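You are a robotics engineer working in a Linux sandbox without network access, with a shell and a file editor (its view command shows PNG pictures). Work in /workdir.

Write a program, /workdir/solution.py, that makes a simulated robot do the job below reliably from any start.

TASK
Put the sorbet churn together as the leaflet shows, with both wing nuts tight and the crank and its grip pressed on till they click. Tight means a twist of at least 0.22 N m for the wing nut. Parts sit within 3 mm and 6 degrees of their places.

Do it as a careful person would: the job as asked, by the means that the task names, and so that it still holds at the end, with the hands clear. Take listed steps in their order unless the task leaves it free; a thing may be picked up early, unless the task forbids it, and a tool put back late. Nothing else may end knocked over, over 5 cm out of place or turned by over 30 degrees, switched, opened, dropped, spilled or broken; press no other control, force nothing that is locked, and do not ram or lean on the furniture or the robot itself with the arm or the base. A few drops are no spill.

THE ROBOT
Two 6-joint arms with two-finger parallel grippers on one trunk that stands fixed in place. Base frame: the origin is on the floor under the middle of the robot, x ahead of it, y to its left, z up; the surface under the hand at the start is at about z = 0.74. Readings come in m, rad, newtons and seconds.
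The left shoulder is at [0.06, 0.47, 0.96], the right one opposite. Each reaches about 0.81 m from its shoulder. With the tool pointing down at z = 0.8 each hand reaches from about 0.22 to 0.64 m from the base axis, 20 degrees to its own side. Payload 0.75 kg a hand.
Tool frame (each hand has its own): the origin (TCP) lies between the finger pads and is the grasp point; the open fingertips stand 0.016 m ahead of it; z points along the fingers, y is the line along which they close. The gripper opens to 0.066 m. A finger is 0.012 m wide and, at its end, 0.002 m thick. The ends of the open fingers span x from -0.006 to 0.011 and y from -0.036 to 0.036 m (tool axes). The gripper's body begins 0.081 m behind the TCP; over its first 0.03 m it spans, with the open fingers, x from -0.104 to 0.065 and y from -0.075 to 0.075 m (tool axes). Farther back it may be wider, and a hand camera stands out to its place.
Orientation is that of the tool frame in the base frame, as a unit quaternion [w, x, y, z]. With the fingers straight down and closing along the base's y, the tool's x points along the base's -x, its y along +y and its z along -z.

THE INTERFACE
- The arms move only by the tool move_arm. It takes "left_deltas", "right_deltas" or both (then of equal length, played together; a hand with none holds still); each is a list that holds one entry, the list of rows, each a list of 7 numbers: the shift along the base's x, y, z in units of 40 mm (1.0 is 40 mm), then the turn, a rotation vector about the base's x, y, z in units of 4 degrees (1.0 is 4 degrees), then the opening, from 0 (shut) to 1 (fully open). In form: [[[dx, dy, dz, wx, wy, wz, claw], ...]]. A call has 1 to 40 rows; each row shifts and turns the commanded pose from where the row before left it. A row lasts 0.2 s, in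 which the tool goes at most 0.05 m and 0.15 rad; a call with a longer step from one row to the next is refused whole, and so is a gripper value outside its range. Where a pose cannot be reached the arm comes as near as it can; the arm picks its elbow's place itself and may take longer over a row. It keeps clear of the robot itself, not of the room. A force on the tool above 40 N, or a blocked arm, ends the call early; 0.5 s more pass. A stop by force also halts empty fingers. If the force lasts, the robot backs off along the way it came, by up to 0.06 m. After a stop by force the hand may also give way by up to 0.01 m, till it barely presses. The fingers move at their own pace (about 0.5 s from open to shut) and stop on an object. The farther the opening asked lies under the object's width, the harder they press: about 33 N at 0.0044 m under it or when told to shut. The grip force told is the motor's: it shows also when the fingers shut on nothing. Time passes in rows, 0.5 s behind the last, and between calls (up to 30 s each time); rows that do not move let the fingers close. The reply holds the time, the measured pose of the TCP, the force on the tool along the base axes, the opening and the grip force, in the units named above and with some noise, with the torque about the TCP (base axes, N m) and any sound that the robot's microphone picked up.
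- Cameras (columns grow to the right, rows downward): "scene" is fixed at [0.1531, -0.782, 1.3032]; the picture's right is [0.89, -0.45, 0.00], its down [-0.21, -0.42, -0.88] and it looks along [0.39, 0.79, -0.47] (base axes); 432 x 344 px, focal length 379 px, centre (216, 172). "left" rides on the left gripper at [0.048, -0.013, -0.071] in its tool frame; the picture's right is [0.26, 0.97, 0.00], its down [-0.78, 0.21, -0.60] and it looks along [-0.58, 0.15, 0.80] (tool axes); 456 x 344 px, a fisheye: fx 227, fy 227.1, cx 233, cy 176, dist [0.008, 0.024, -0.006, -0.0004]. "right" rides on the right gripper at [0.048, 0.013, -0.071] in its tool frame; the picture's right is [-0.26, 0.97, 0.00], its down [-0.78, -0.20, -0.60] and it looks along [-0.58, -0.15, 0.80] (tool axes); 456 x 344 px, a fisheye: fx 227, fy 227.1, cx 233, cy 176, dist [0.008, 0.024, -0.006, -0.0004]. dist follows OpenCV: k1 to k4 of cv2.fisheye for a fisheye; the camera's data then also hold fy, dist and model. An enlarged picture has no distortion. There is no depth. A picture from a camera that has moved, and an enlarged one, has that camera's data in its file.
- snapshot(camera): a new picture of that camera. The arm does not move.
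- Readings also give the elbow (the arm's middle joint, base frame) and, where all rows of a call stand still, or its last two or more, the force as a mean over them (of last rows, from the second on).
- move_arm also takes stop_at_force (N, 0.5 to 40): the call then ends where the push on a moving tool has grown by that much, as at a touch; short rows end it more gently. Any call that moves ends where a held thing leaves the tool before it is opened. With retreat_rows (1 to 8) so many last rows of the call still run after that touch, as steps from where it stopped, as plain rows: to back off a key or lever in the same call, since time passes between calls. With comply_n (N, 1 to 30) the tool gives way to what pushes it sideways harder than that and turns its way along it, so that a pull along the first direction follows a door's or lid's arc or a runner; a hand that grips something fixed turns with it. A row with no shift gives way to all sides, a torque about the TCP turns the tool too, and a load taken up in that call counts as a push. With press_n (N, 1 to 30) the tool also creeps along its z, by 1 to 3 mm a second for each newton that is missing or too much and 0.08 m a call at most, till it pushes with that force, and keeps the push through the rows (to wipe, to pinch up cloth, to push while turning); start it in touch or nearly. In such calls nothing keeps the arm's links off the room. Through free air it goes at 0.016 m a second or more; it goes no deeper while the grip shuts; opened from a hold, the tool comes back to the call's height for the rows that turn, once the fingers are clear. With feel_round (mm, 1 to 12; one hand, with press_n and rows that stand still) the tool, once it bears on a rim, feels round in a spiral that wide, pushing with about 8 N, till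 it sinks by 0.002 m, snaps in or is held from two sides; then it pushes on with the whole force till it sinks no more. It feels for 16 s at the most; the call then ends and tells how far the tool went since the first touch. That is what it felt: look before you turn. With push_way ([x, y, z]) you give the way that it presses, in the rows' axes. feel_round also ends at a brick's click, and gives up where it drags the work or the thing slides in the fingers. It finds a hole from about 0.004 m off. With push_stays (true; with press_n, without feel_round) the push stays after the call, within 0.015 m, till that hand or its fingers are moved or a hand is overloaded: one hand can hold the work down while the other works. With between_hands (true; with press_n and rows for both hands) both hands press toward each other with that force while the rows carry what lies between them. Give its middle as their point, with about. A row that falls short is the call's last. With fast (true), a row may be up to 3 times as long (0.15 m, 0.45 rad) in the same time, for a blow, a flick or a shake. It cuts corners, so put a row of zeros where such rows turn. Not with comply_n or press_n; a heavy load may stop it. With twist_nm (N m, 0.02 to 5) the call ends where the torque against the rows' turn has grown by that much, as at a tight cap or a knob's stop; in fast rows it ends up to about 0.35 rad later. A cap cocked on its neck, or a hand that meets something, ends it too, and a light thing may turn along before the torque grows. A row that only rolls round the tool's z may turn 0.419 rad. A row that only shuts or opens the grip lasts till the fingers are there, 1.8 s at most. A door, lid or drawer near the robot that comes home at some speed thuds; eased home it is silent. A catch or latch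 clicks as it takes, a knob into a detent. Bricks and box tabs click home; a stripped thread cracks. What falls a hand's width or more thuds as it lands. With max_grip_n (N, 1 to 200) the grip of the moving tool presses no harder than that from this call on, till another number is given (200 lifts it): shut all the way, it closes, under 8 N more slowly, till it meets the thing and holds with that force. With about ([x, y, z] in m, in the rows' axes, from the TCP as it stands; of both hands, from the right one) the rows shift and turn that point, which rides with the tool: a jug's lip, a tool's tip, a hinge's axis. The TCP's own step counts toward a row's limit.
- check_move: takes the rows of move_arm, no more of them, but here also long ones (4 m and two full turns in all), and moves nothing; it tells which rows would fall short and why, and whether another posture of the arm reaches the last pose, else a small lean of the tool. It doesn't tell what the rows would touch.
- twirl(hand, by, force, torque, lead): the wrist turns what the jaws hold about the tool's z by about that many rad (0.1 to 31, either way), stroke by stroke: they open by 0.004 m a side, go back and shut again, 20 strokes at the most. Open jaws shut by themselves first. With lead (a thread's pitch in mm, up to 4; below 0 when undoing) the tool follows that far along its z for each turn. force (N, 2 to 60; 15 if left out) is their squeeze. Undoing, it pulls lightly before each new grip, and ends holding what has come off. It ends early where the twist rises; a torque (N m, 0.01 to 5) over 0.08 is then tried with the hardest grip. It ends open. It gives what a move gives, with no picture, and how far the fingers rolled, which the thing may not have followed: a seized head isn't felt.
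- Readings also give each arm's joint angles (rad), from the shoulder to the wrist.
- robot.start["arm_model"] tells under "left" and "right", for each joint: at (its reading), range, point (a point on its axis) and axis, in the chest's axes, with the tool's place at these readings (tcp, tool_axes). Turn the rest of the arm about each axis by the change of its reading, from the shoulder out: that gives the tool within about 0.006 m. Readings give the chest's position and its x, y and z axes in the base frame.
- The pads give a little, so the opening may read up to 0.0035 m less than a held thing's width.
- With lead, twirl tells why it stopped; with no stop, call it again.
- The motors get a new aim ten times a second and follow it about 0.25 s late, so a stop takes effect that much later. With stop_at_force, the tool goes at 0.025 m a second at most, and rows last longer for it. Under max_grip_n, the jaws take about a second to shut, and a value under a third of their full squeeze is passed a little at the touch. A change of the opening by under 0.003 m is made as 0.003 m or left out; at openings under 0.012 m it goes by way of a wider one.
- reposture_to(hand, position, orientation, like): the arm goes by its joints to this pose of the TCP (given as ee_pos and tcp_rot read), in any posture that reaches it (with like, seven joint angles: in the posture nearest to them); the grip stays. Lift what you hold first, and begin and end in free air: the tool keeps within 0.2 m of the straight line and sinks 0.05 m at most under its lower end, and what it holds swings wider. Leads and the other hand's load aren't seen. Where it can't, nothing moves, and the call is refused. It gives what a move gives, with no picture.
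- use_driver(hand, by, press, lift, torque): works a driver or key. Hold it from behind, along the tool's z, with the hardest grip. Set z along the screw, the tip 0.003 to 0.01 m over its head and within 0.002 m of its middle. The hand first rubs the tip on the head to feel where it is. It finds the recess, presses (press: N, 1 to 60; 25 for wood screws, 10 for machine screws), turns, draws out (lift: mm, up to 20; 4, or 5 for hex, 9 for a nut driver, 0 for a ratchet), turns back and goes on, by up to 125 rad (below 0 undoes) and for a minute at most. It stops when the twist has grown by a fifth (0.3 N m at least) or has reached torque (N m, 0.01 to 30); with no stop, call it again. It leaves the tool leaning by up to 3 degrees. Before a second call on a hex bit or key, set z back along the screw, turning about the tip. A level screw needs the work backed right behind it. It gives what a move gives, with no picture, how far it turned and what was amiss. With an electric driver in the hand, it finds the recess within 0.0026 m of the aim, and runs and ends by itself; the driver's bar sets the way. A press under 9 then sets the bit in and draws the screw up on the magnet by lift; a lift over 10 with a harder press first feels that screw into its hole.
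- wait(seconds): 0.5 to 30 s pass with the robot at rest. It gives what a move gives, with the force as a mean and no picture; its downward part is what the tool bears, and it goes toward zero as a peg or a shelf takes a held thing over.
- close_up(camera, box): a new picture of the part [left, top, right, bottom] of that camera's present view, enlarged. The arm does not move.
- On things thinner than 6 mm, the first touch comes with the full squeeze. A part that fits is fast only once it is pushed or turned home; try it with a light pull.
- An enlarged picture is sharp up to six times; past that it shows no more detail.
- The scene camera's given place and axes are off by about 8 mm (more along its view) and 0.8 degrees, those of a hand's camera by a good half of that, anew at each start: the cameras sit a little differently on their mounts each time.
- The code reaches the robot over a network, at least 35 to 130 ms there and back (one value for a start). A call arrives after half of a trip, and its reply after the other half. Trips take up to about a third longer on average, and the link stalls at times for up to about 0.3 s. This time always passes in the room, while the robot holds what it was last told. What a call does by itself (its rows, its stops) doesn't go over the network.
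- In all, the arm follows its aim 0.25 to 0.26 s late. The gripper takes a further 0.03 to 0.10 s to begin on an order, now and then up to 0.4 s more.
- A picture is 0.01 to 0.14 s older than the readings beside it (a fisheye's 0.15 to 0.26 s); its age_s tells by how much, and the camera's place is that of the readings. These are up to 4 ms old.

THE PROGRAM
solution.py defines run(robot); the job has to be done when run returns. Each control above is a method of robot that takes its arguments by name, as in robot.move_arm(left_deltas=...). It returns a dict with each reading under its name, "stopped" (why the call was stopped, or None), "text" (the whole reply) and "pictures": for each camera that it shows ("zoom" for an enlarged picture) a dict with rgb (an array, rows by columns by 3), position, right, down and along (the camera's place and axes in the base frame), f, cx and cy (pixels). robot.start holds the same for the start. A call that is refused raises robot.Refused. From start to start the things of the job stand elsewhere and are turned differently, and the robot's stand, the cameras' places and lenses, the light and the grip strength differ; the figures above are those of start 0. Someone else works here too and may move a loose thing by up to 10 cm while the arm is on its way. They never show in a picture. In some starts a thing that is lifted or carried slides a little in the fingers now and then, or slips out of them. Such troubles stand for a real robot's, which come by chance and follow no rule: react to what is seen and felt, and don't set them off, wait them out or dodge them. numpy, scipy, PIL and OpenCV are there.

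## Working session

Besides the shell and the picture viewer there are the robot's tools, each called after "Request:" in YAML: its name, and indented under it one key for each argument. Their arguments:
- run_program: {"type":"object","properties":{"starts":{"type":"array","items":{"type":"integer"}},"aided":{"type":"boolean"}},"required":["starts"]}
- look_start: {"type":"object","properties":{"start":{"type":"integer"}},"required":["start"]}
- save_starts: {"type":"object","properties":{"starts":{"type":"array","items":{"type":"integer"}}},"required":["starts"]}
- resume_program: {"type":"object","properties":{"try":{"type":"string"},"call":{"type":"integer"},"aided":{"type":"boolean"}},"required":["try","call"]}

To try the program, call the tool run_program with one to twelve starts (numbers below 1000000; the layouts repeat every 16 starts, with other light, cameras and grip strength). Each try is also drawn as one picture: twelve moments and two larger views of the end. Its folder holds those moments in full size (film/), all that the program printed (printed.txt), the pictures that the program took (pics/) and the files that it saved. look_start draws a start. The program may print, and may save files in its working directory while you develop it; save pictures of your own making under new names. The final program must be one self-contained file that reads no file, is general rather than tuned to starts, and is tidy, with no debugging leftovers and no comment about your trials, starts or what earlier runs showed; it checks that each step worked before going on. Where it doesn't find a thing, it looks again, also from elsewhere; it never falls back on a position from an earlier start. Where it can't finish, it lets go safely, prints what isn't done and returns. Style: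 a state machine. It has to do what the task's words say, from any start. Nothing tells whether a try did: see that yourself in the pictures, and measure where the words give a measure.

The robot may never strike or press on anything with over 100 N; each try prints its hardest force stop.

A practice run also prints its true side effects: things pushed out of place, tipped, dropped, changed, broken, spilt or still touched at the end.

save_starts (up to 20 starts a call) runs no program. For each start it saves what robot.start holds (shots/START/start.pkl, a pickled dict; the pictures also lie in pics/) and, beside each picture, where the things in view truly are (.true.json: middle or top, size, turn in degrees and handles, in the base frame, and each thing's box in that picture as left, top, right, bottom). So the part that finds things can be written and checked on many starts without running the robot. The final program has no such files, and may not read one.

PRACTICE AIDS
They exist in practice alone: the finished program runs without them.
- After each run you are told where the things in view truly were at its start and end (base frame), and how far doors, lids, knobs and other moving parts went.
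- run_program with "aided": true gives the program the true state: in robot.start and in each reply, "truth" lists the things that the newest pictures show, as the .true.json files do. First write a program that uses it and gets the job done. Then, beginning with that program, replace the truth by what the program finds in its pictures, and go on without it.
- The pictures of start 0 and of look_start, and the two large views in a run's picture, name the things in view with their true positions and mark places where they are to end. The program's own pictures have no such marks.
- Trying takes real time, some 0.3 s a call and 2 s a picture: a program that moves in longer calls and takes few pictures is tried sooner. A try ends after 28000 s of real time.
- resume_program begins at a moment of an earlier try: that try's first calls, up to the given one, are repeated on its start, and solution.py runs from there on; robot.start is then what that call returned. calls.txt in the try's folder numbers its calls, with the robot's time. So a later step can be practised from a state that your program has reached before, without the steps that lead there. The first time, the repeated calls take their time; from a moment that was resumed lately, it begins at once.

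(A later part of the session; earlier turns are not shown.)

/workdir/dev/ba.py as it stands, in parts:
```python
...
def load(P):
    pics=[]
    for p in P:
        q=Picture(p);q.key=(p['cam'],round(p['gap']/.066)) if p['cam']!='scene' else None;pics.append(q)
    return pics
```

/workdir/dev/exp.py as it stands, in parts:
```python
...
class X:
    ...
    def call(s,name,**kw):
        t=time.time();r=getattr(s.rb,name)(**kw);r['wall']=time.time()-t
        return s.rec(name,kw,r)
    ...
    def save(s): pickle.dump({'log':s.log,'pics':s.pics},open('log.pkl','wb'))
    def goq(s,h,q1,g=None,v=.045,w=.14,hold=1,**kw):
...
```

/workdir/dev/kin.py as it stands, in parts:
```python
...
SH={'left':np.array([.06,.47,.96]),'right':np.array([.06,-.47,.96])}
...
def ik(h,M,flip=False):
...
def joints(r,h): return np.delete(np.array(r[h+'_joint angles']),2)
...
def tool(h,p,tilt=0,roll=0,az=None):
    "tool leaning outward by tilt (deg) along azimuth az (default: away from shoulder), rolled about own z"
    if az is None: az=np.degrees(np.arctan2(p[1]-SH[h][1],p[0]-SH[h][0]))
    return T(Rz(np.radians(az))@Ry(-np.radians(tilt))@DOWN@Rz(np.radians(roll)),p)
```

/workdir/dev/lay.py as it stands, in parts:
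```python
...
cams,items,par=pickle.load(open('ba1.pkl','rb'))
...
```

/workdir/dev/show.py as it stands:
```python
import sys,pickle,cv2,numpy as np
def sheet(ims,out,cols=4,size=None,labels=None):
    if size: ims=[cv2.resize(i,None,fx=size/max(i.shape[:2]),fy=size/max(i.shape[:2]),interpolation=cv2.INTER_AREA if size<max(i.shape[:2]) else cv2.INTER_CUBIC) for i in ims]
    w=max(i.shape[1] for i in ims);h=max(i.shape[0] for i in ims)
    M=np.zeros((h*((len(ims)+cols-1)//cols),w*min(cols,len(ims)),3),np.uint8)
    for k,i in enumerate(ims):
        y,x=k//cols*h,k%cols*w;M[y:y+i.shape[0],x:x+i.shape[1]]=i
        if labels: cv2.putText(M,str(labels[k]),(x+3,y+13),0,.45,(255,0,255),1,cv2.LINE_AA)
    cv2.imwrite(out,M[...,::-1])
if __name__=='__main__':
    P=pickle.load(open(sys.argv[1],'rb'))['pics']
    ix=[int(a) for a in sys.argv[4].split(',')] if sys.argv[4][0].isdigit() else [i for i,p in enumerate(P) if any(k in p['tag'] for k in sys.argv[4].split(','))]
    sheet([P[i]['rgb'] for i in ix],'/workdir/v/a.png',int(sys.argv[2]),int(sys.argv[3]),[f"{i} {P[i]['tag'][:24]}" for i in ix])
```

View /workdir/start0/pics/000_scene.png

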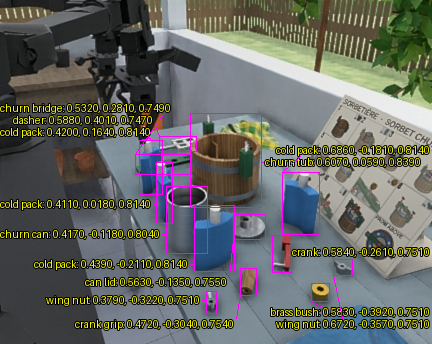

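```bash
cd /workdir; cat dev/lay.py; ls v; ls runs; python3 -c "
import pickle
c,i,p=pickle.load(open('dev/ba1.pkl','rb'))
print({k:round(float(v),2) for k,v in p.items()})
"; python3 - <<'E'
import json
d=json.load(open('/workdir/shots/0/pics/000_scene.true.json')) if True else None
print(d)
E
```

```text
from ba import *
cams,items,par=pickle.load(open('ba1.pkl','rb'))
S={n:build(n,par) for n in NAMES.values()}
def things(s):
    D={}
    for c in('scene','left','right'):
        for t in json.load(open(f'/workdir/shots/{s}/pics/000_{c}.true.json'))['things']: D[t['name']+str(t['centre'])]=t
    return list(D.values())
if __name__=='__main__':
  ims=[]
  for s in range(16):
    im=np.full((280,480,3),255,np.uint8);px=lambda p:(np.c_[(.55-np.atleast_2d(p)[:,1])*400,(.85-np.atleast_2d(p)[:,0])*400]).astype(np.int32)
    for t in things(s):
        n=NAMES.get(t['name']);y=np.radians(t['yaw']);c=np.array(t['centre']);sz=np.array(t['size'])
        if n in('tub','can','lid','bush','nut','bridge','pack'):
            R=Rz(y-(n=='pack')*np.pi/2);W=move(T(R,c-R@S[n].middle),S[n].P)
        else:
            R=Rz(y)@(Rx(np.pi/2) if n=='dasher' else np.eye(3))
            if n in('grip','crank'): sz=np.full(3,sz.max()*.6)
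            W=move(T(R,c),np.array([(i,j,k) for i in pm(.5) for j in pm(.5) for k in pm(.5)])*sz)
        col={'tub':(160,110,60),'pack':(40,110,220),'bridge':(30,140,60),'crank':(220,30,30),'bush':(220,190,0),'grip':(200,140,80),None:(220,220,240)}.get(n,(120,120,120))
        cv2.fillConvexPoly(im,cv2.convexHull(px(W)),col)
    for h,r in(('right',.52),('left',.68),('left',.52),('right',.72)): cv2.circle(im,tuple(px(SH[h])[0].tolist()),int(r*400),(255,0,0) if h=='right' else (0,160,0),1)
    ims.append(im)
    print(s,[(t['name'][:12],t['centre'][:2],t['yaw']) for t in things(s) if t['name'] not in NAMES])
  sheet(ims,'/workdir/v/a.png',4,labels=range(16))
a.png
b.png
002_start1
003_start0
004_start0
005_start0
006_start0
007_start13
007_start15
007_start5
007_start7
008_start13
008_start15
008_start5
{'can_r': 45.0, 'can_ri': 42.25, 'can_h': 128.0, 'can_floor': -0.34, 'sock_r': 9.2, 'sock_ri': 5.99, 'sock_h': 14.38, 'lid_r': 47.0, 'lid_z0': 12.0, 'lid_z1': 12.16, 'lid_kr': 14.95, 'lid_h': 30.0, 'lid_hole': 7.45, 'lid_pr': 36.68, 'bush_r': 15.95, 'bush_z': 10.04, 'bush_h': 22.0, 'bush_r0': 9.62, 'bush_hole': 7.29, 'pack_ri': 58.24, 'pack_ro': 84.43, 'pack_h': 114.79, 'pack_half': 34.41, 'cap_r': 10.42, 'cap_x': 71.04, 'cap_h': 148.0, 'br_l': 128.0, 'br_w': 18.0, 'br_t': 11.87, 'br_hole': 10.95, 'br_sh': 4.38, 'br_sx': 112.01, 'rib_x0': 34.51, 'rib_x1': 77.57, 'rib_w': 3.39, 'rib_h': 18.0, 'tub_r': 96.81, 'tub_ri': 85.85, 'tub_h': 140.28, 'post_x0': 97.46, 'post_x1': 125.41, 'post_w': 12.96, 'post_z0': 100.61, 'post_z1': 170.44, 'stud_x': 111.29, 'stud_r': 3.42, 'stud_h': 198.0, 'div_r': 54.29, 'div_w': 2.97, 'div_h': 120.73, 'tub_floor': 18.72, 'seat_r': 51.0, 'seat_ri': 50.99, 'seat_h': 32.37, 'hoop_r': 97.66, 'hoop0': 18.98, 'hoop1': 35.9, 'hoop2': 105.04, 'hoop3': 121.88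, 'nut_r': 10.01, 'nut_h': 16.27, 'nut_hole': 4.2, 'wing_x0': 6.76, 'wing_x1': 20.52, 'wing_w': 2.72, 'wing_z0': 3.76, 'wing_z1': 9.08, 'wing_z2': 17.31, 'wing_z3': 22.0, 'hub_w': 13.0, 'hub_h': 17.57, 'hub_sq': 5.57, 'arm_x1': 81.38, 'arm_w': 7.27, 'arm_z0': 0.12, 'arm_z1': 9.11, 'pin_x': 72.15, 'pin_r': 3.71, 'pin_h': 36.0, 'grip_r0': 12.23, 'grip_z1': 28.17, 'grip_r2': 14.56, 'grip_z2': 41.37, 'grip_r3': 13.41, 'grip_z3': 50.18, 'grip_r4': 6.84, 'grip_h': 55.0, 'grip_hole': 6.11, 'da_pr': 0.99, 'da_pz': 5.53, 'da_r': 5.22, 'da_sz': 178.45, 'da_sq': 4.12, 'da_h': 198.0, 'da_x0': 29.24, 'da_x1': 39.35, 'da_w': -0.0, 'da_z0': 12.63, 'da_z1': 103.65, 'da_b0': 21.82, 'da_b1': 59.75, 'da_b2': 97.87, 'da_bh': 5.68, 'da_bw': 0.01}
{'time_s': 0.0, 'things': [{'name': 'churn tub', 'centre': [0.607, 0.059, 0.839], 'size': [0.252, 0.194, 0.198], 'yaw': -90.0, 'tilt': 0, 'foot_top_z': [0.74, 0.938], 'box': [190, 113, 261, 207]}, {'name': 'churn can', 'centre': [0.417, -0.118, 0.804], 'size': [0.09, 0.09, 0.128], 'yaw': -3.0, 'tilt': 0, 'foot_top_z': [0.74, 0.868], 'box': [166, 186, 207, 253]}, {'name': 'cold pack', 'centre': [0.686, -0.181, 0.814], 'size': [0.099, 0.037, 0.148], 'yaw': 107.0, 'tilt': 0, 'foot_top_z': [0.74, 0.888], 'box': [282, 172, 319, 234]}, {'name': 'cold pack', 'centre': [0.411, 0.018, 0.814], 'size': [0.099, 0.037, 0.148], 'yaw': -108.0, 'tilt': 0, 'foot_top_z': [0.74, 0.888], 'box': [156, 162, 172, 223]}, {'name': 'cold pack', 'centre': [0.439, -0.211, 0.814], 'size': [0.099, 0.037, 0.148], 'yaw': 5.0, 'tilt': 0, 'foot_top_z': [0.74, 0.888], 'box': [194, 205, 234, 271]}, {'name': 'cold pack', 'centre': [0.42, 0.164, 0.814], 'size': [0.099, 0.037, 0.148], 'yaw': -138.0, 'tilt': 0, 'foot_top_z': [0.74, 0.888], 'box': [139, 140, 162, 194]}, {'name': 'dasher',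 'centre': [0.588, 0.401, 0.747], 'size': [0.079, 0.014, 0.198], 'yaw': -90.0, 'tilt': 90, 'foot_top_z': [0.74, 0.754], 'box': [159, 136, 196, 151]}, {'name': 'can lid', 'centre': [0.563, -0.135, 0.755], 'size': [0.094, 0.094, 0.03], 'yaw': -84.0, 'tilt': 0, 'foot_top_z': [0.74, 0.77], 'box': [233, 214, 265, 239]}, {'name': 'churn bridge', 'centre': [0.532, 0.281, 0.749], 'size': [0.256, 0.036, 0.018], 'yaw': -178.0, 'tilt': 0, 'foot_top_z': [0.74, 0.758], 'box': [135, 154, 191, 174]}, {'name': 'brass bush', 'centre': [0.583, -0.392, 0.751], 'size': [0.032, 0.03, 0.022], 'yaw': -132.0, 'tilt': 0, 'foot_top_z': [0.74, 0.762], 'box': [311, 283, 329, 301]}, {'name': 'wing nut', 'centre': [0.672, -0.357, 0.751], 'size': [0.042, 0.02, 0.022], 'yaw': -75.0, 'tilt': 0, 'foot_top_z': [0.74, 0.762], 'box': [333, 259, 352, 275]}, {'name': 'wing nut', 'centre': [0.379, -0.322, 0.751], 'size': [0.042, 0.02, 0.022], 'yaw': 75.0, 'tilt': 0, 'foot_top_z': [0.74, 0.762], 'box': [206, 291, 216, 313]}, {'name': 'crank', 'centre': [0.584, -0.261, 0.751], 'size': [0.026, 0.095, 0.036], 'yaw': -126.0, 'tilt': 90, 'foot_top_z': [0.735, 0.768], 'box': [272, 235, 291, 272]}, {'name': 'crank grip', 'centre': [0.472, -0.304, 0.754], 'size': [0.029, 0.029, 0.055], 'yaw': -129.0, 'tilt': 86, 'foot_top_z': [0.737, 0.77], 'box': [240, 268, 256, 295]}]}
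```

```bash
cd /workdir/dev; python3 lay.py >/dev/null; cp ../v/a.png ../v/layouts.png; python3 - <<'E'
import pickle
P=pickle.load(open('/workdir/runs/005_start0/log.pkl','rb'))['pics']
print([(i,p['tag']) for i,p in enumerate(P)])
E
```

```text
[(0, 'right0'), (1, 'right0 cold pack[0.439, -0.211, 0.814]'), (2, 'right0 crank grip[0.472, -0.304, 0.754]'), (3, 'right0 wing nut[0.379, -0.322, 0.751]'), (4, 'right1'), (5, 'right1 cold pack[0.686, -0.181, 0.814]'), (6, 'right1 can lid[0.563, -0.135, 0.755]'), (7, 'right1 crank[0.584, -0.261, 0.751]'), (8, 'right2'), (9, 'right2 cold pack[0.411, 0.018, 0.814]'), (10, 'right2 churn tub[0.607, 0.059, 0.839]'), (11, 'right3'), (12, 'right3 churn can[0.417, -0.118, 0.804]'), (13, 'right3 wing nut[0.672, -0.357, 0.751]'), (14, 'right3 cold pack[0.411, 0.018, 0.814]'), (15, 'right4'), (16, 'right4 cold pack[0.42, 0.164, 0.814]'), (17, 'right4 brass bush[0.583, -0.392, 0.751]'), (18, 'right4 churn bridge[0.532, 0.281, 0.749]'), (19, 'right5'), (20, 'right5 cold pack[0.439, -0.211, 0.814]'), (21, 'right5 wing nut[0.379, -0.322, 0.751]'), (22, 'right5 crank grip[0.472, -0.304, 0.754]'), (23, 'right6'), (24, 'right6 brass bush[0.583, -0.392, 0.751]'), (25, 'right6 crank[0.584, -0.261, 0.751]'), (26, 'right6 wing nut[0.672, -0.357, 0.751]'), (27, 'right7'), (28, 'right7 churn can[0.417, -0.118, 0.804]'), (29, 'right7 can lid[0.563, -0.135, 0.755]'), (30, 'right7 cold pack[0.439, -0.211, 0.814]'), (31, 'right8'), (32, 'right8 churn tub[0.607, 0.059, 0.839]'), (33, 'right8 can lid[0.563, -0.135, 0.755]'), (34, 'right9'), (35, 'right9 cold pack[0.42, 0.164, 0.814]'), (36, 'right9 crank[0.584, -0.261, 0.751]'), (37, 'right9 churn tub[0.607, 0.059, 0.839]'), (38, 'right10'), (39, 'right10 cold pack[0.686, -0.181, 0.814]'), (40, 'right10 crank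 grip[0.472, -0.304, 0.754]'), (41, 'right10 brass bush[0.583, -0.392, 0.751]'), (42, 'right11'), (43, 'right11 churn can[0.417, -0.118, 0.804]'), (44, 'right11 cold pack[0.686, -0.181, 0.814]'), (45, 'right11 wing nut[0.379, -0.322, 0.751]'), (46, 'right12'), (47, 'right12 wing nut[0.672, -0.357, 0.751]'), (48, 'right12 wing nut[0.379, -0.322, 0.751]'), (49, 'right12 crank grip[0.472, -0.304, 0.754]'), (50, 'right13'), (51, 'right13 cold pack[0.439, -0.211, 0.814]'), (52, 'right13 churn can[0.417, -0.118, 0.804]'), (53, 'right13 can lid[0.563, -0.135, 0.755]'), (54, 'right14'), (55, 'right14 cold pack[0.686, -0.181, 0.814]'), (56, 'right14 crank[0.584, -0.261, 0.751]'), (57, 'right14 wing nut[0.672, -0.357, 0.751]'), (58, 'right15'), (59, 'right15 cold pack[0.411, 0.018, 0.814]'), (60, 'right15 cold pack[0.42, 0.164, 0.814]'), (61, 'right15 brass bush[0.583, -0.392, 0.751]'), (62, 'left0'), (63, 'left0 cold pack[0.42, 0.164, 0.814]'), (64, 'left0 cold pack[0.411, 0.018, 0.814]'), (65, 'left0 churn tub[0.607, 0.059, 0.839]'), (66, 'left1'), (67, 'left1 churn bridge[0.532, 0.281, 0.749]'), (68, 'left1 dasher[0.588, 0.401, 0.747]'), (69, 'left1 cold pack[0.42, 0.164, 0.814]'), (70, 'left2'), (71, 'left2 cold pack[0.411, 0.018, 0.814]'), (72, 'left2 churn bridge[0.532, 0.281, 0.749]'), (73, 'left2 dasher[0.588, 0.401, 0.747]'), (74, 'left3'), (75, 'left3 churn can[0.417, -0.118, 0.804]'), (76, 'left3 can lid[0.563, -0.135, 0.755]'), (77, 'left3 cold pack[0.439, -0.211, 0.814]'), (78, 'left4'), (79, 'left4 cold pack[0.42, 0.164, 0.814]'), (80, 'left4 churn bridge[0.532, 0.281, 0.749]'), (81, 'left5'), (82, 'left5 cold pack[0.411, 0.018, 0.814]'), (83, 'left5 dasher[0.588, 0.401, 0.747]'), (84, 'left5 cold pack[0.42, 0.164, 0.814]'), (85, 'left6'), (86, 'left6 churn bridge[0.532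, 0.281, 0.749]'), (87, 'left6 dasher[0.588, 0.401, 0.747]'), (88, 'left6 cold pack[0.42, 0.164, 0.814]'), (89, 'left7'), (90, 'left7 crank[0.584, -0.261, 0.751]'), (91, 'left7 churn can[0.417, -0.118, 0.804]'), (92, 'left7 churn tub[0.607, 0.059, 0.839]'), (93, 'left8'), (94, 'left8 churn tub[0.607, 0.059, 0.839]'), (95, 'left8 cold pack[0.42, 0.164, 0.814]'), (96, 'left9'), (97, 'left9 cold pack[0.686, -0.181, 0.814]'), (98, 'left9 crank grip[0.472, -0.304, 0.754]'), (99, 'left9 wing nut[0.379, -0.322, 0.751]'), (100, 'left10'), (101, 'left10 dasher[0.588, 0.401, 0.747]'), (102, 'left10 churn bridge[0.532, 0.281, 0.749]'), (103, 'left10 cold pack[0.42, 0.164, 0.814]'), (104, 'left11'), (105, 'left11 can lid[0.563, -0.135, 0.755]'), (106, 'left11 cold pack[0.686, -0.181, 0.814]'), (107, 'left11 churn can[0.417, -0.118, 0.804]'), (108, '')]
```

View /workdir/v/layouts.png

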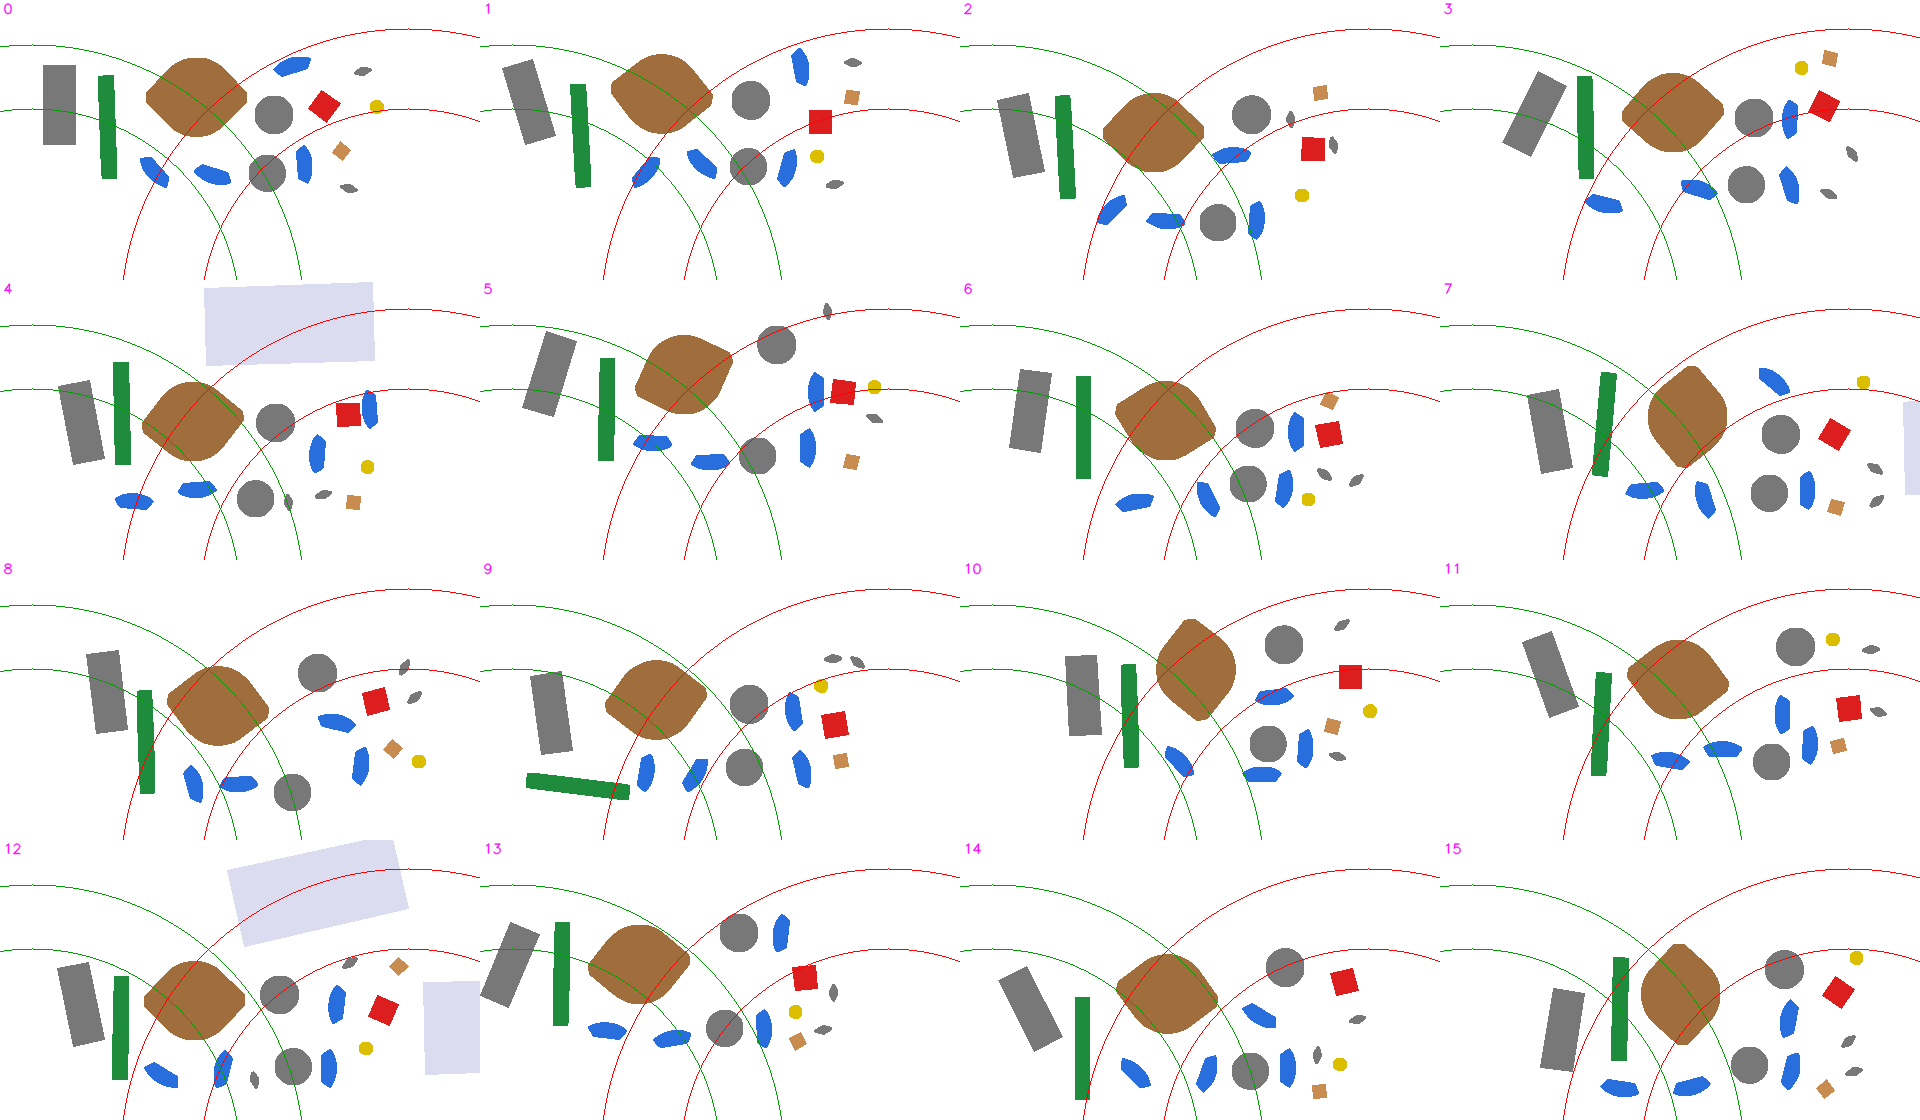

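```bash
cd /workdir/dev; cat > t4.py <<'E'
from exp import *
np.set_printoptions(precision=2,suppress=True,linewidth=200)
for f in ('005_start0','008_start13','008_start15','008_start5'):
    L=pickle.load(open(f'../runs/{f}/log.pkl','rb'))['log']
    for h in SH:
        E=[];prev=None
        for name,kw,r,cmd in L:
            if name!='move_arm' or h+'_deltas' not in kw: continue
            rows=np.array(kw[h+'_deltas'][0]);
            q=joints(r,h);qc=ik(h,cmd[h])
            if qc is None or abs(qc-q).max()>.1: continue
            if prev is not None: E.append(np.r_[np.degrees(qc-q),np.degrees(q-prev),np.hypot(*(cmd[h][:2,3]-SH[h][:2])),np.degrees(q[1:3])])
            prev=q
        E=np.array(E)
        print(f,h,len(E))
        for j in range(6):
            p=E[E[:,6+j]>1,j];m=E[E[:,6+j]<-1,j]
            print('   j',j,'+ %.2f sd %.2f   - %.2f sd %.2f'%(p.mean(),p.std(),m.mean(),m.std()),end=' |' if j%3<2 else '\n')
    if f=='005_start0': print(E[:,[1,7,2,8,12,13,14]])
E
python3 t4.py
```

```text
005_start0 left 13
   j 0 + -0.08 sd 0.29   - 0.28 sd 0.40 |   j 1 + -0.69 sd 1.03   - -1.05 sd 0.29 |   j 2 + 0.92 sd 0.51   - 1.08 sd 2.02
   j 3 + -0.78 sd 0.19   - 1.11 sd 0.22 |   j 4 + -0.95 sd 0.92   - -1.27 sd 1.50 |   j 5 + -0.00 sd 0.68   - 0.06 sd 0.30
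005_start0 right 16
   j 0 + 0.01 sd 0.43   - 0.15 sd 0.59 |   j 1 + -0.32 sd 0.63   - -1.31 sd 0.65 |   j 2 + 1.26 sd 0.46   - 0.98 sd 1.17
   j 3 + -0.41 sd 0.70   - 1.76 sd 0.30 |   j 4 + -1.05 sd 1.12   - -2.02 sd 1.17 |   j 5 + -0.40 sd 1.01   - 0.33 sd 0.62
[[ -0.19  28.82   0.02 -31.28   0.61  22.8   70.59]
 [ -0.09  11.97  -0.12 -30.08   0.6   34.78  40.51]
 [ -1.88 -23.09   1.29  39.42   0.52  11.69  79.93]
 [ -0.96 -11.4    0.6    2.06   0.39   0.29  81.99]
 [ -0.43 -33.98   0.85  35.12   0.29 -33.69 117.11]
 [  0.08  11.52   1.26   3.5    0.26 -22.17 120.61]
 [  0.39  28.88  -0.41 -30.71   0.37   6.7   89.9 ]
 [ -1.65  29.11   2.96 -39.99   0.63  35.81  49.9 ]
 [ -2.08 -17.7    2.21  33.4    0.56  18.11  83.31]
 [ -2.3   -1.03   1.96  -5.1    0.53  17.07  78.21]
 [ -0.5    3.21   0.78 -19.71   0.52  20.28  58.5 ]
 [ -1.22 -43.77   1.56  65.2    0.28 -23.49 123.7 ]
 [  0.3    3.09   0.05  -0.92   0.38 -20.4  122.78]
 [ -0.88  27.62   1.7  -40.51   0.52   7.22  82.28]
 [ -1.08  -8.54   0.98  10.43   0.4   -1.32  92.7 ]
 [ -0.56 -26.7    1.34   5.5    0.19 -28.02  98.2 ]]
008_start13 left 16
   j 0 + 0.17 sd 0.26   - 0.17 sd 0.48 |   j 1 + -0.77 sd 1.08   - -0.95 sd 0.86 |   j 2 + 1.29 sd 0.72   - 1.51 sd 1.90
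   j 3 + 0.34 sd 1.42   - -0.84 sd 0.91 |   j 4 + -0.42 sd 0.91   - -1.44 sd 0.86 |   j 5 + 0.20 sd 1.49   - 0.06 sd 0.91
008_start13 right 17
   j 0 + 0.12 sd 0.17   - 0.22 sd 0.36 |   j 1 + -0.85 sd 0.87   - -1.30 sd 0.39 |   j 2 + 1.25 sd 0.48   - 1.49 sd 1.98
   j 3 + 1.62 sd 1.83   - -0.44 sd 0.76 |   j 4 + -1.21 sd 0.98   - -1.20 sd 0.87 |   j 5 + -0.42 sd 1.78   - -0.15 sd 0.10
008_start15 left 14
   j 0 + 0.31 sd 0.37   - 0.29 sd 0.29 |   j 1 + -0.39 sd 0.75   - -0.90 sd 0.28 |   j 2 + 1.52 sd 0.39   - 1.36 sd 1.52
   j 3 + 0.16 sd 0.93   - -1.19 sd 0.94 |   j 4 + -0.19 sd 0.42   - -1.78 sd 0.56 |   j 5 + 0.32 sd 1.63   - -0.73 sd 0.80
008_start15 right 19
   j 0 + 0.03 sd 0.23   - -0.08 sd 0.75 |   j 1 + -0.30 sd 0.58   - -0.62 sd 0.34 |   j 2 + 0.36 sd 0.31   - 0.04 sd 0.69
   j 3 + 0.20 sd 0.66   - -0.37 sd 0.85 |   j 4 + -0.28 sd 0.52   - -0.91 sd 0.83 |   j 5 + 0.26 sd 0.92   - 0.00 sd 0.14
008_start5 left 15
   j 0 + 0.15 sd 0.35   - 0.50 sd 0.43 |   j 1 + -1.10 sd 1.02   - -1.16 sd 0.33 |   j 2 + 1.67 sd 0.37   - 2.00 sd 2.15
   j 3 + -0.28 sd 1.58   - -0.61 sd 0.51 |   j 4 + -1.37 sd 1.26   - -1.87 sd 0.79 |   j 5 + 0.67 sd 1.75   - -0.45 sd 0.39
008_start5 right 18
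   j 0 + -0.11 sd 0.46   - 0.29 sd 0.26 |   j 1 + -0.24 sd 0.56   - -1.43 sd 0.89 |   j 2 + 1.02 sd 0.88   - 0.32 sd 0.91
   j 3 + 0.88 sd 1.38   - -0.85 sd 1.27 |   j 4 + 0.12 sd 0.18   - -1.33 sd 0.87 |   j 5 + 0.22 sd 1.43   - -0.21 sd 0.19
```

```bash
cd /workdir; python3 dev/show.py runs/008_start13/log.pkl 5 400 hand,rightf; ls runs/002_start1 runs/003_start0 runs/004_start0 runs/006_start0
```

```text
runs/002_start1:
pics

runs/003_start0:
calls.txt
film
film.png
pics
printed.txt
solution.py

runs/004_start0:
calls.txt
film
film.png
log.pkl
pics
printed.txt
solution.py

runs/006_start0:
calls.txt
film
film.png
log.pkl
pics
printed.txt
solution.py
```

View /workdir/v/a.png

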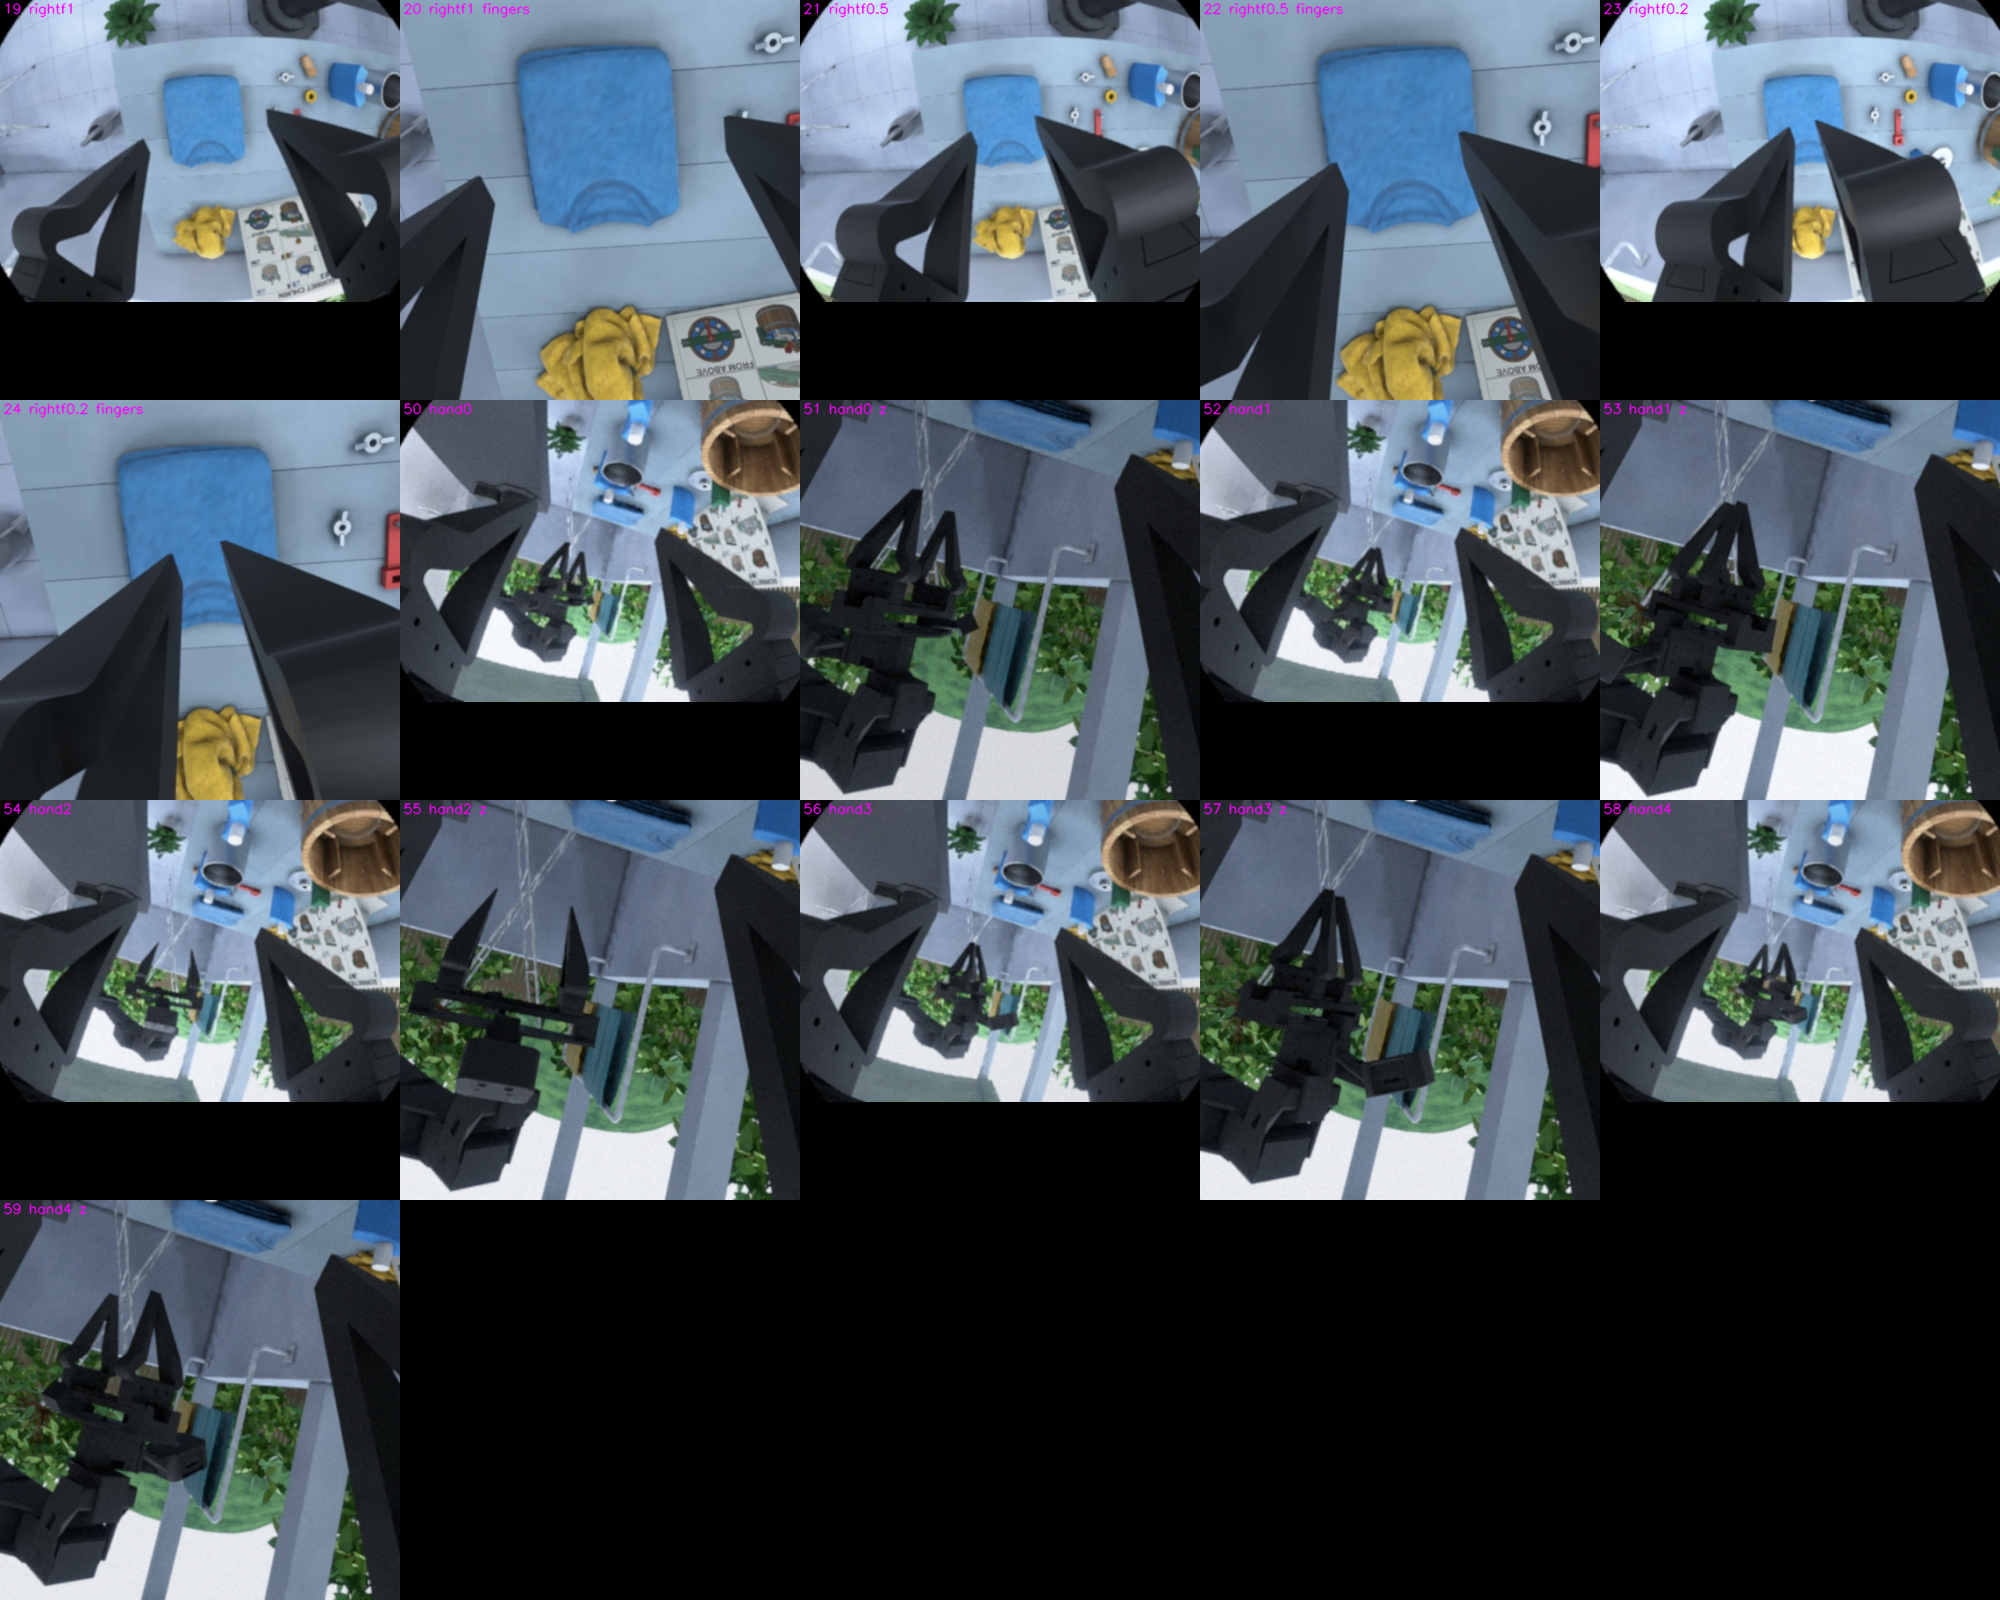

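```bash
cd /workdir; cat > solution.py <<'E'
import sys
sys.path.insert(0,'/workdir/dev')
from exp import *
def run(robot):
    x=X(robot);out=[]
    x.goq('left',ik('left',tool('left',(.25,.5,1.15))))
    h='right'
    for p,tilt in(((.42,-.12,1.04),0),((.55,-.05,1.06),35),((.4,-.35,1.0),0)):
        q0=ik(h,tool(h,p,tilt,20));x.goq(h,q0,hold=1);out.append(('arrive',x.r['clock'],q0,joints(x.r,h),x.r[h+'_wrist_force']))
        x.call('wait',seconds=1);out.append(('wait',x.r['clock'],q0,joints(x.r,h),x.r[h+'_wrist_force']))
        q=q0.copy();sg=np.array([1,1,-1,1,1,1])
        for d in [.5]*6+[-.5]*10+[.25]*12+[-3,3,-3,3,-6,6]:
            q=q+np.radians(d)*sg;x.goq(h,q,hold=0);out.append((d,x.r['clock'],q,joints(x.r,h),x.r[h+'_wrist_force']))
        x.call('wait',seconds=1);out.append(('wait',x.r['clock'],q,joints(x.r,h),x.r[h+'_wrist_force']))
        for d in (-6,6):
            q=q+np.radians(d)*sg;x.goq(h,q,hold=0,v=.005);out.append((d+.01,x.r['clock'],q,joints(x.r,h),x.r[h+'_wrist_force']))
    pickle.dump(out,open('sweep.pkl','wb'));x.save()
E
```

```text
(no output)
```

Request:
run_program:
  starts: [0,15]
  aided: true

```text
start 0: the program ran to its end; ended at 123 s after 118 calls; force stops 0; side effects: none; picture: runs/009_start0/film.png
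truly, at the start (base frame, m): churn tub middle [0.607, 0.059, 0.839], turned -90.0 degrees; churn can middle [0.417, -0.118, 0.804], turned -3.0 degrees; cold pack middle [0.686, -0.181, 0.814], turned 107.0 degrees; cold pack middle [0.411, 0.018, 0.814], turned -108.0 degrees; cold pack middle [0.439, -0.211, 0.814], turned 5.0 degrees; cold pack middle [0.42, 0.164, 0.814], turned -138.0 degrees; dasher middle [0.588, 0.401, 0.747], turned -90.0 degrees; can lid middle [0.563, -0.135, 0.755], turned -84.0 degrees; churn bridge middle [0.532, 0.281, 0.749], turned -178.0 degrees; brass bush middle [0.583, -0.392, 0.751], turned -132.0 degrees; wing nut middle [0.672, -0.357, 0.751], turned -75.0 degrees; wing nut middle [0.379, -0.322, 0.751], turned 75.0 degrees; crank middle [0.584, -0.261, 0.751], turned -126.0 degrees; crank grip middle [0.472, -0.304, 0.754], turned -129.0 degrees
truly, at the end (base frame, m): churn tub middle [0.607, 0.059, 0.839], turned -90.0 degrees; churn can middle [0.417, -0.118, 0.804], turned -3.0 degrees; cold pack middle [0.686, -0.181, 0.814], turned 107.0 degrees; cold pack middle [0.411, 0.018, 0.814], turned -108.0 degrees; cold pack middle [0.439, -0.211, 0.814], turned 5.0 degrees; cold pack middle [0.42, 0.164, 0.814], turned -138.0 degrees; dasher middle [0.588, 0.401, 0.747], turned -90.0 degrees; can lid middle [0.563, -0.135, 0.755], turned -84.0 degrees; churn bridge middle [0.532, 0.281, 0.749], turned -178.0 degrees; brass bush middle [0.583, -0.392, 0.751], turned -132.0 degrees; wing nut middle [0.672, -0.357, 0.751], turned -75.0 degrees; wing nut middle [0.379, -0.322, 0.751], turned 75.0 degrees; crank middle [0.584, -0.261, 0.751], turned -126.0 degrees; crank grip middle [0.472, -0.304, 0.754], turned -129.0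 degrees; folded blue t-shirt middle [0.531, -0.555, 0.771], turned -89.0 degrees; folded blue t-shirt middle [0.53, -0.563, 0.75], turned -91.0 degrees

start 15: the program ran to its end; ended at 125 s after 118 calls; force stops 0; side effects: none; picture: runs/009_start15/film.png
truly, at the start (base frame, m): churn tub middle [0.464, -0.052, 0.839], turned 2.0 degrees; churn can middle [0.287, -0.224, 0.804], turned -5.0 degrees; cold pack middle [0.403, -0.321, 0.814], turned 169.0 degrees; cold pack middle [0.232, -0.079, 0.814], turned -75.0 degrees; cold pack middle [0.272, -0.329, 0.814], turned -15.0 degrees; cold pack middle [0.228, 0.1, 0.814], turned -100.0 degrees; dasher middle [0.374, 0.243, 0.747], turned -99.0 degrees; can lid middle [0.526, -0.311, 0.755], turned -92.0 degrees; churn bridge middle [0.427, 0.1, 0.749], turned -1.0 degrees; brass bush middle [0.555, -0.491, 0.751], turned -95.0 degrees; wing nut middle [0.346, -0.471, 0.751], turned 132.0 degrees; wing nut middle [0.271, -0.485, 0.751], turned 108.0 degrees; crank middle [0.469, -0.446, 0.751], turned 55.0 degrees; crank grip middle [0.227, -0.414, 0.753], turned -140.0 degrees
truly, at the end (base frame, m): churn tub middle [0.464, -0.052, 0.839], turned 2.0 degrees; churn can middle [0.287, -0.224, 0.804], turned -5.0 degrees; cold pack middle [0.403, -0.321, 0.814], turned 169.0 degrees; cold pack middle [0.232, -0.079, 0.814], turned -75.0 degrees; cold pack middle [0.272, -0.329, 0.814], turned -15.0 degrees; cold pack middle [0.228, 0.1, 0.814], turned -100.0 degrees; dasher middle [0.374, 0.243, 0.747], turned -99.0 degrees; can lid middle [0.526, -0.311, 0.755], turned -92.0 degrees; churn bridge middle [0.427, 0.1, 0.749], turned -1.0 degrees; brass bush middle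 [0.555, -0.491, 0.751], turned -95.0 degrees; wing nut middle [0.346, -0.471, 0.751], turned 132.0 degrees; wing nut middle [0.271, -0.485, 0.751], turned 108.0 degrees; crank middle [0.469, -0.446, 0.751], turned 55.0 degrees; crank grip middle [0.227, -0.414, 0.753], turned -140.0 degrees; sorbet churn leaflet middle [0.72, -0.278, 0.873], turned -87.0 degrees; folded blue t-shirt middle [0.381, -0.655, 0.771], turned -89.0 degrees
```

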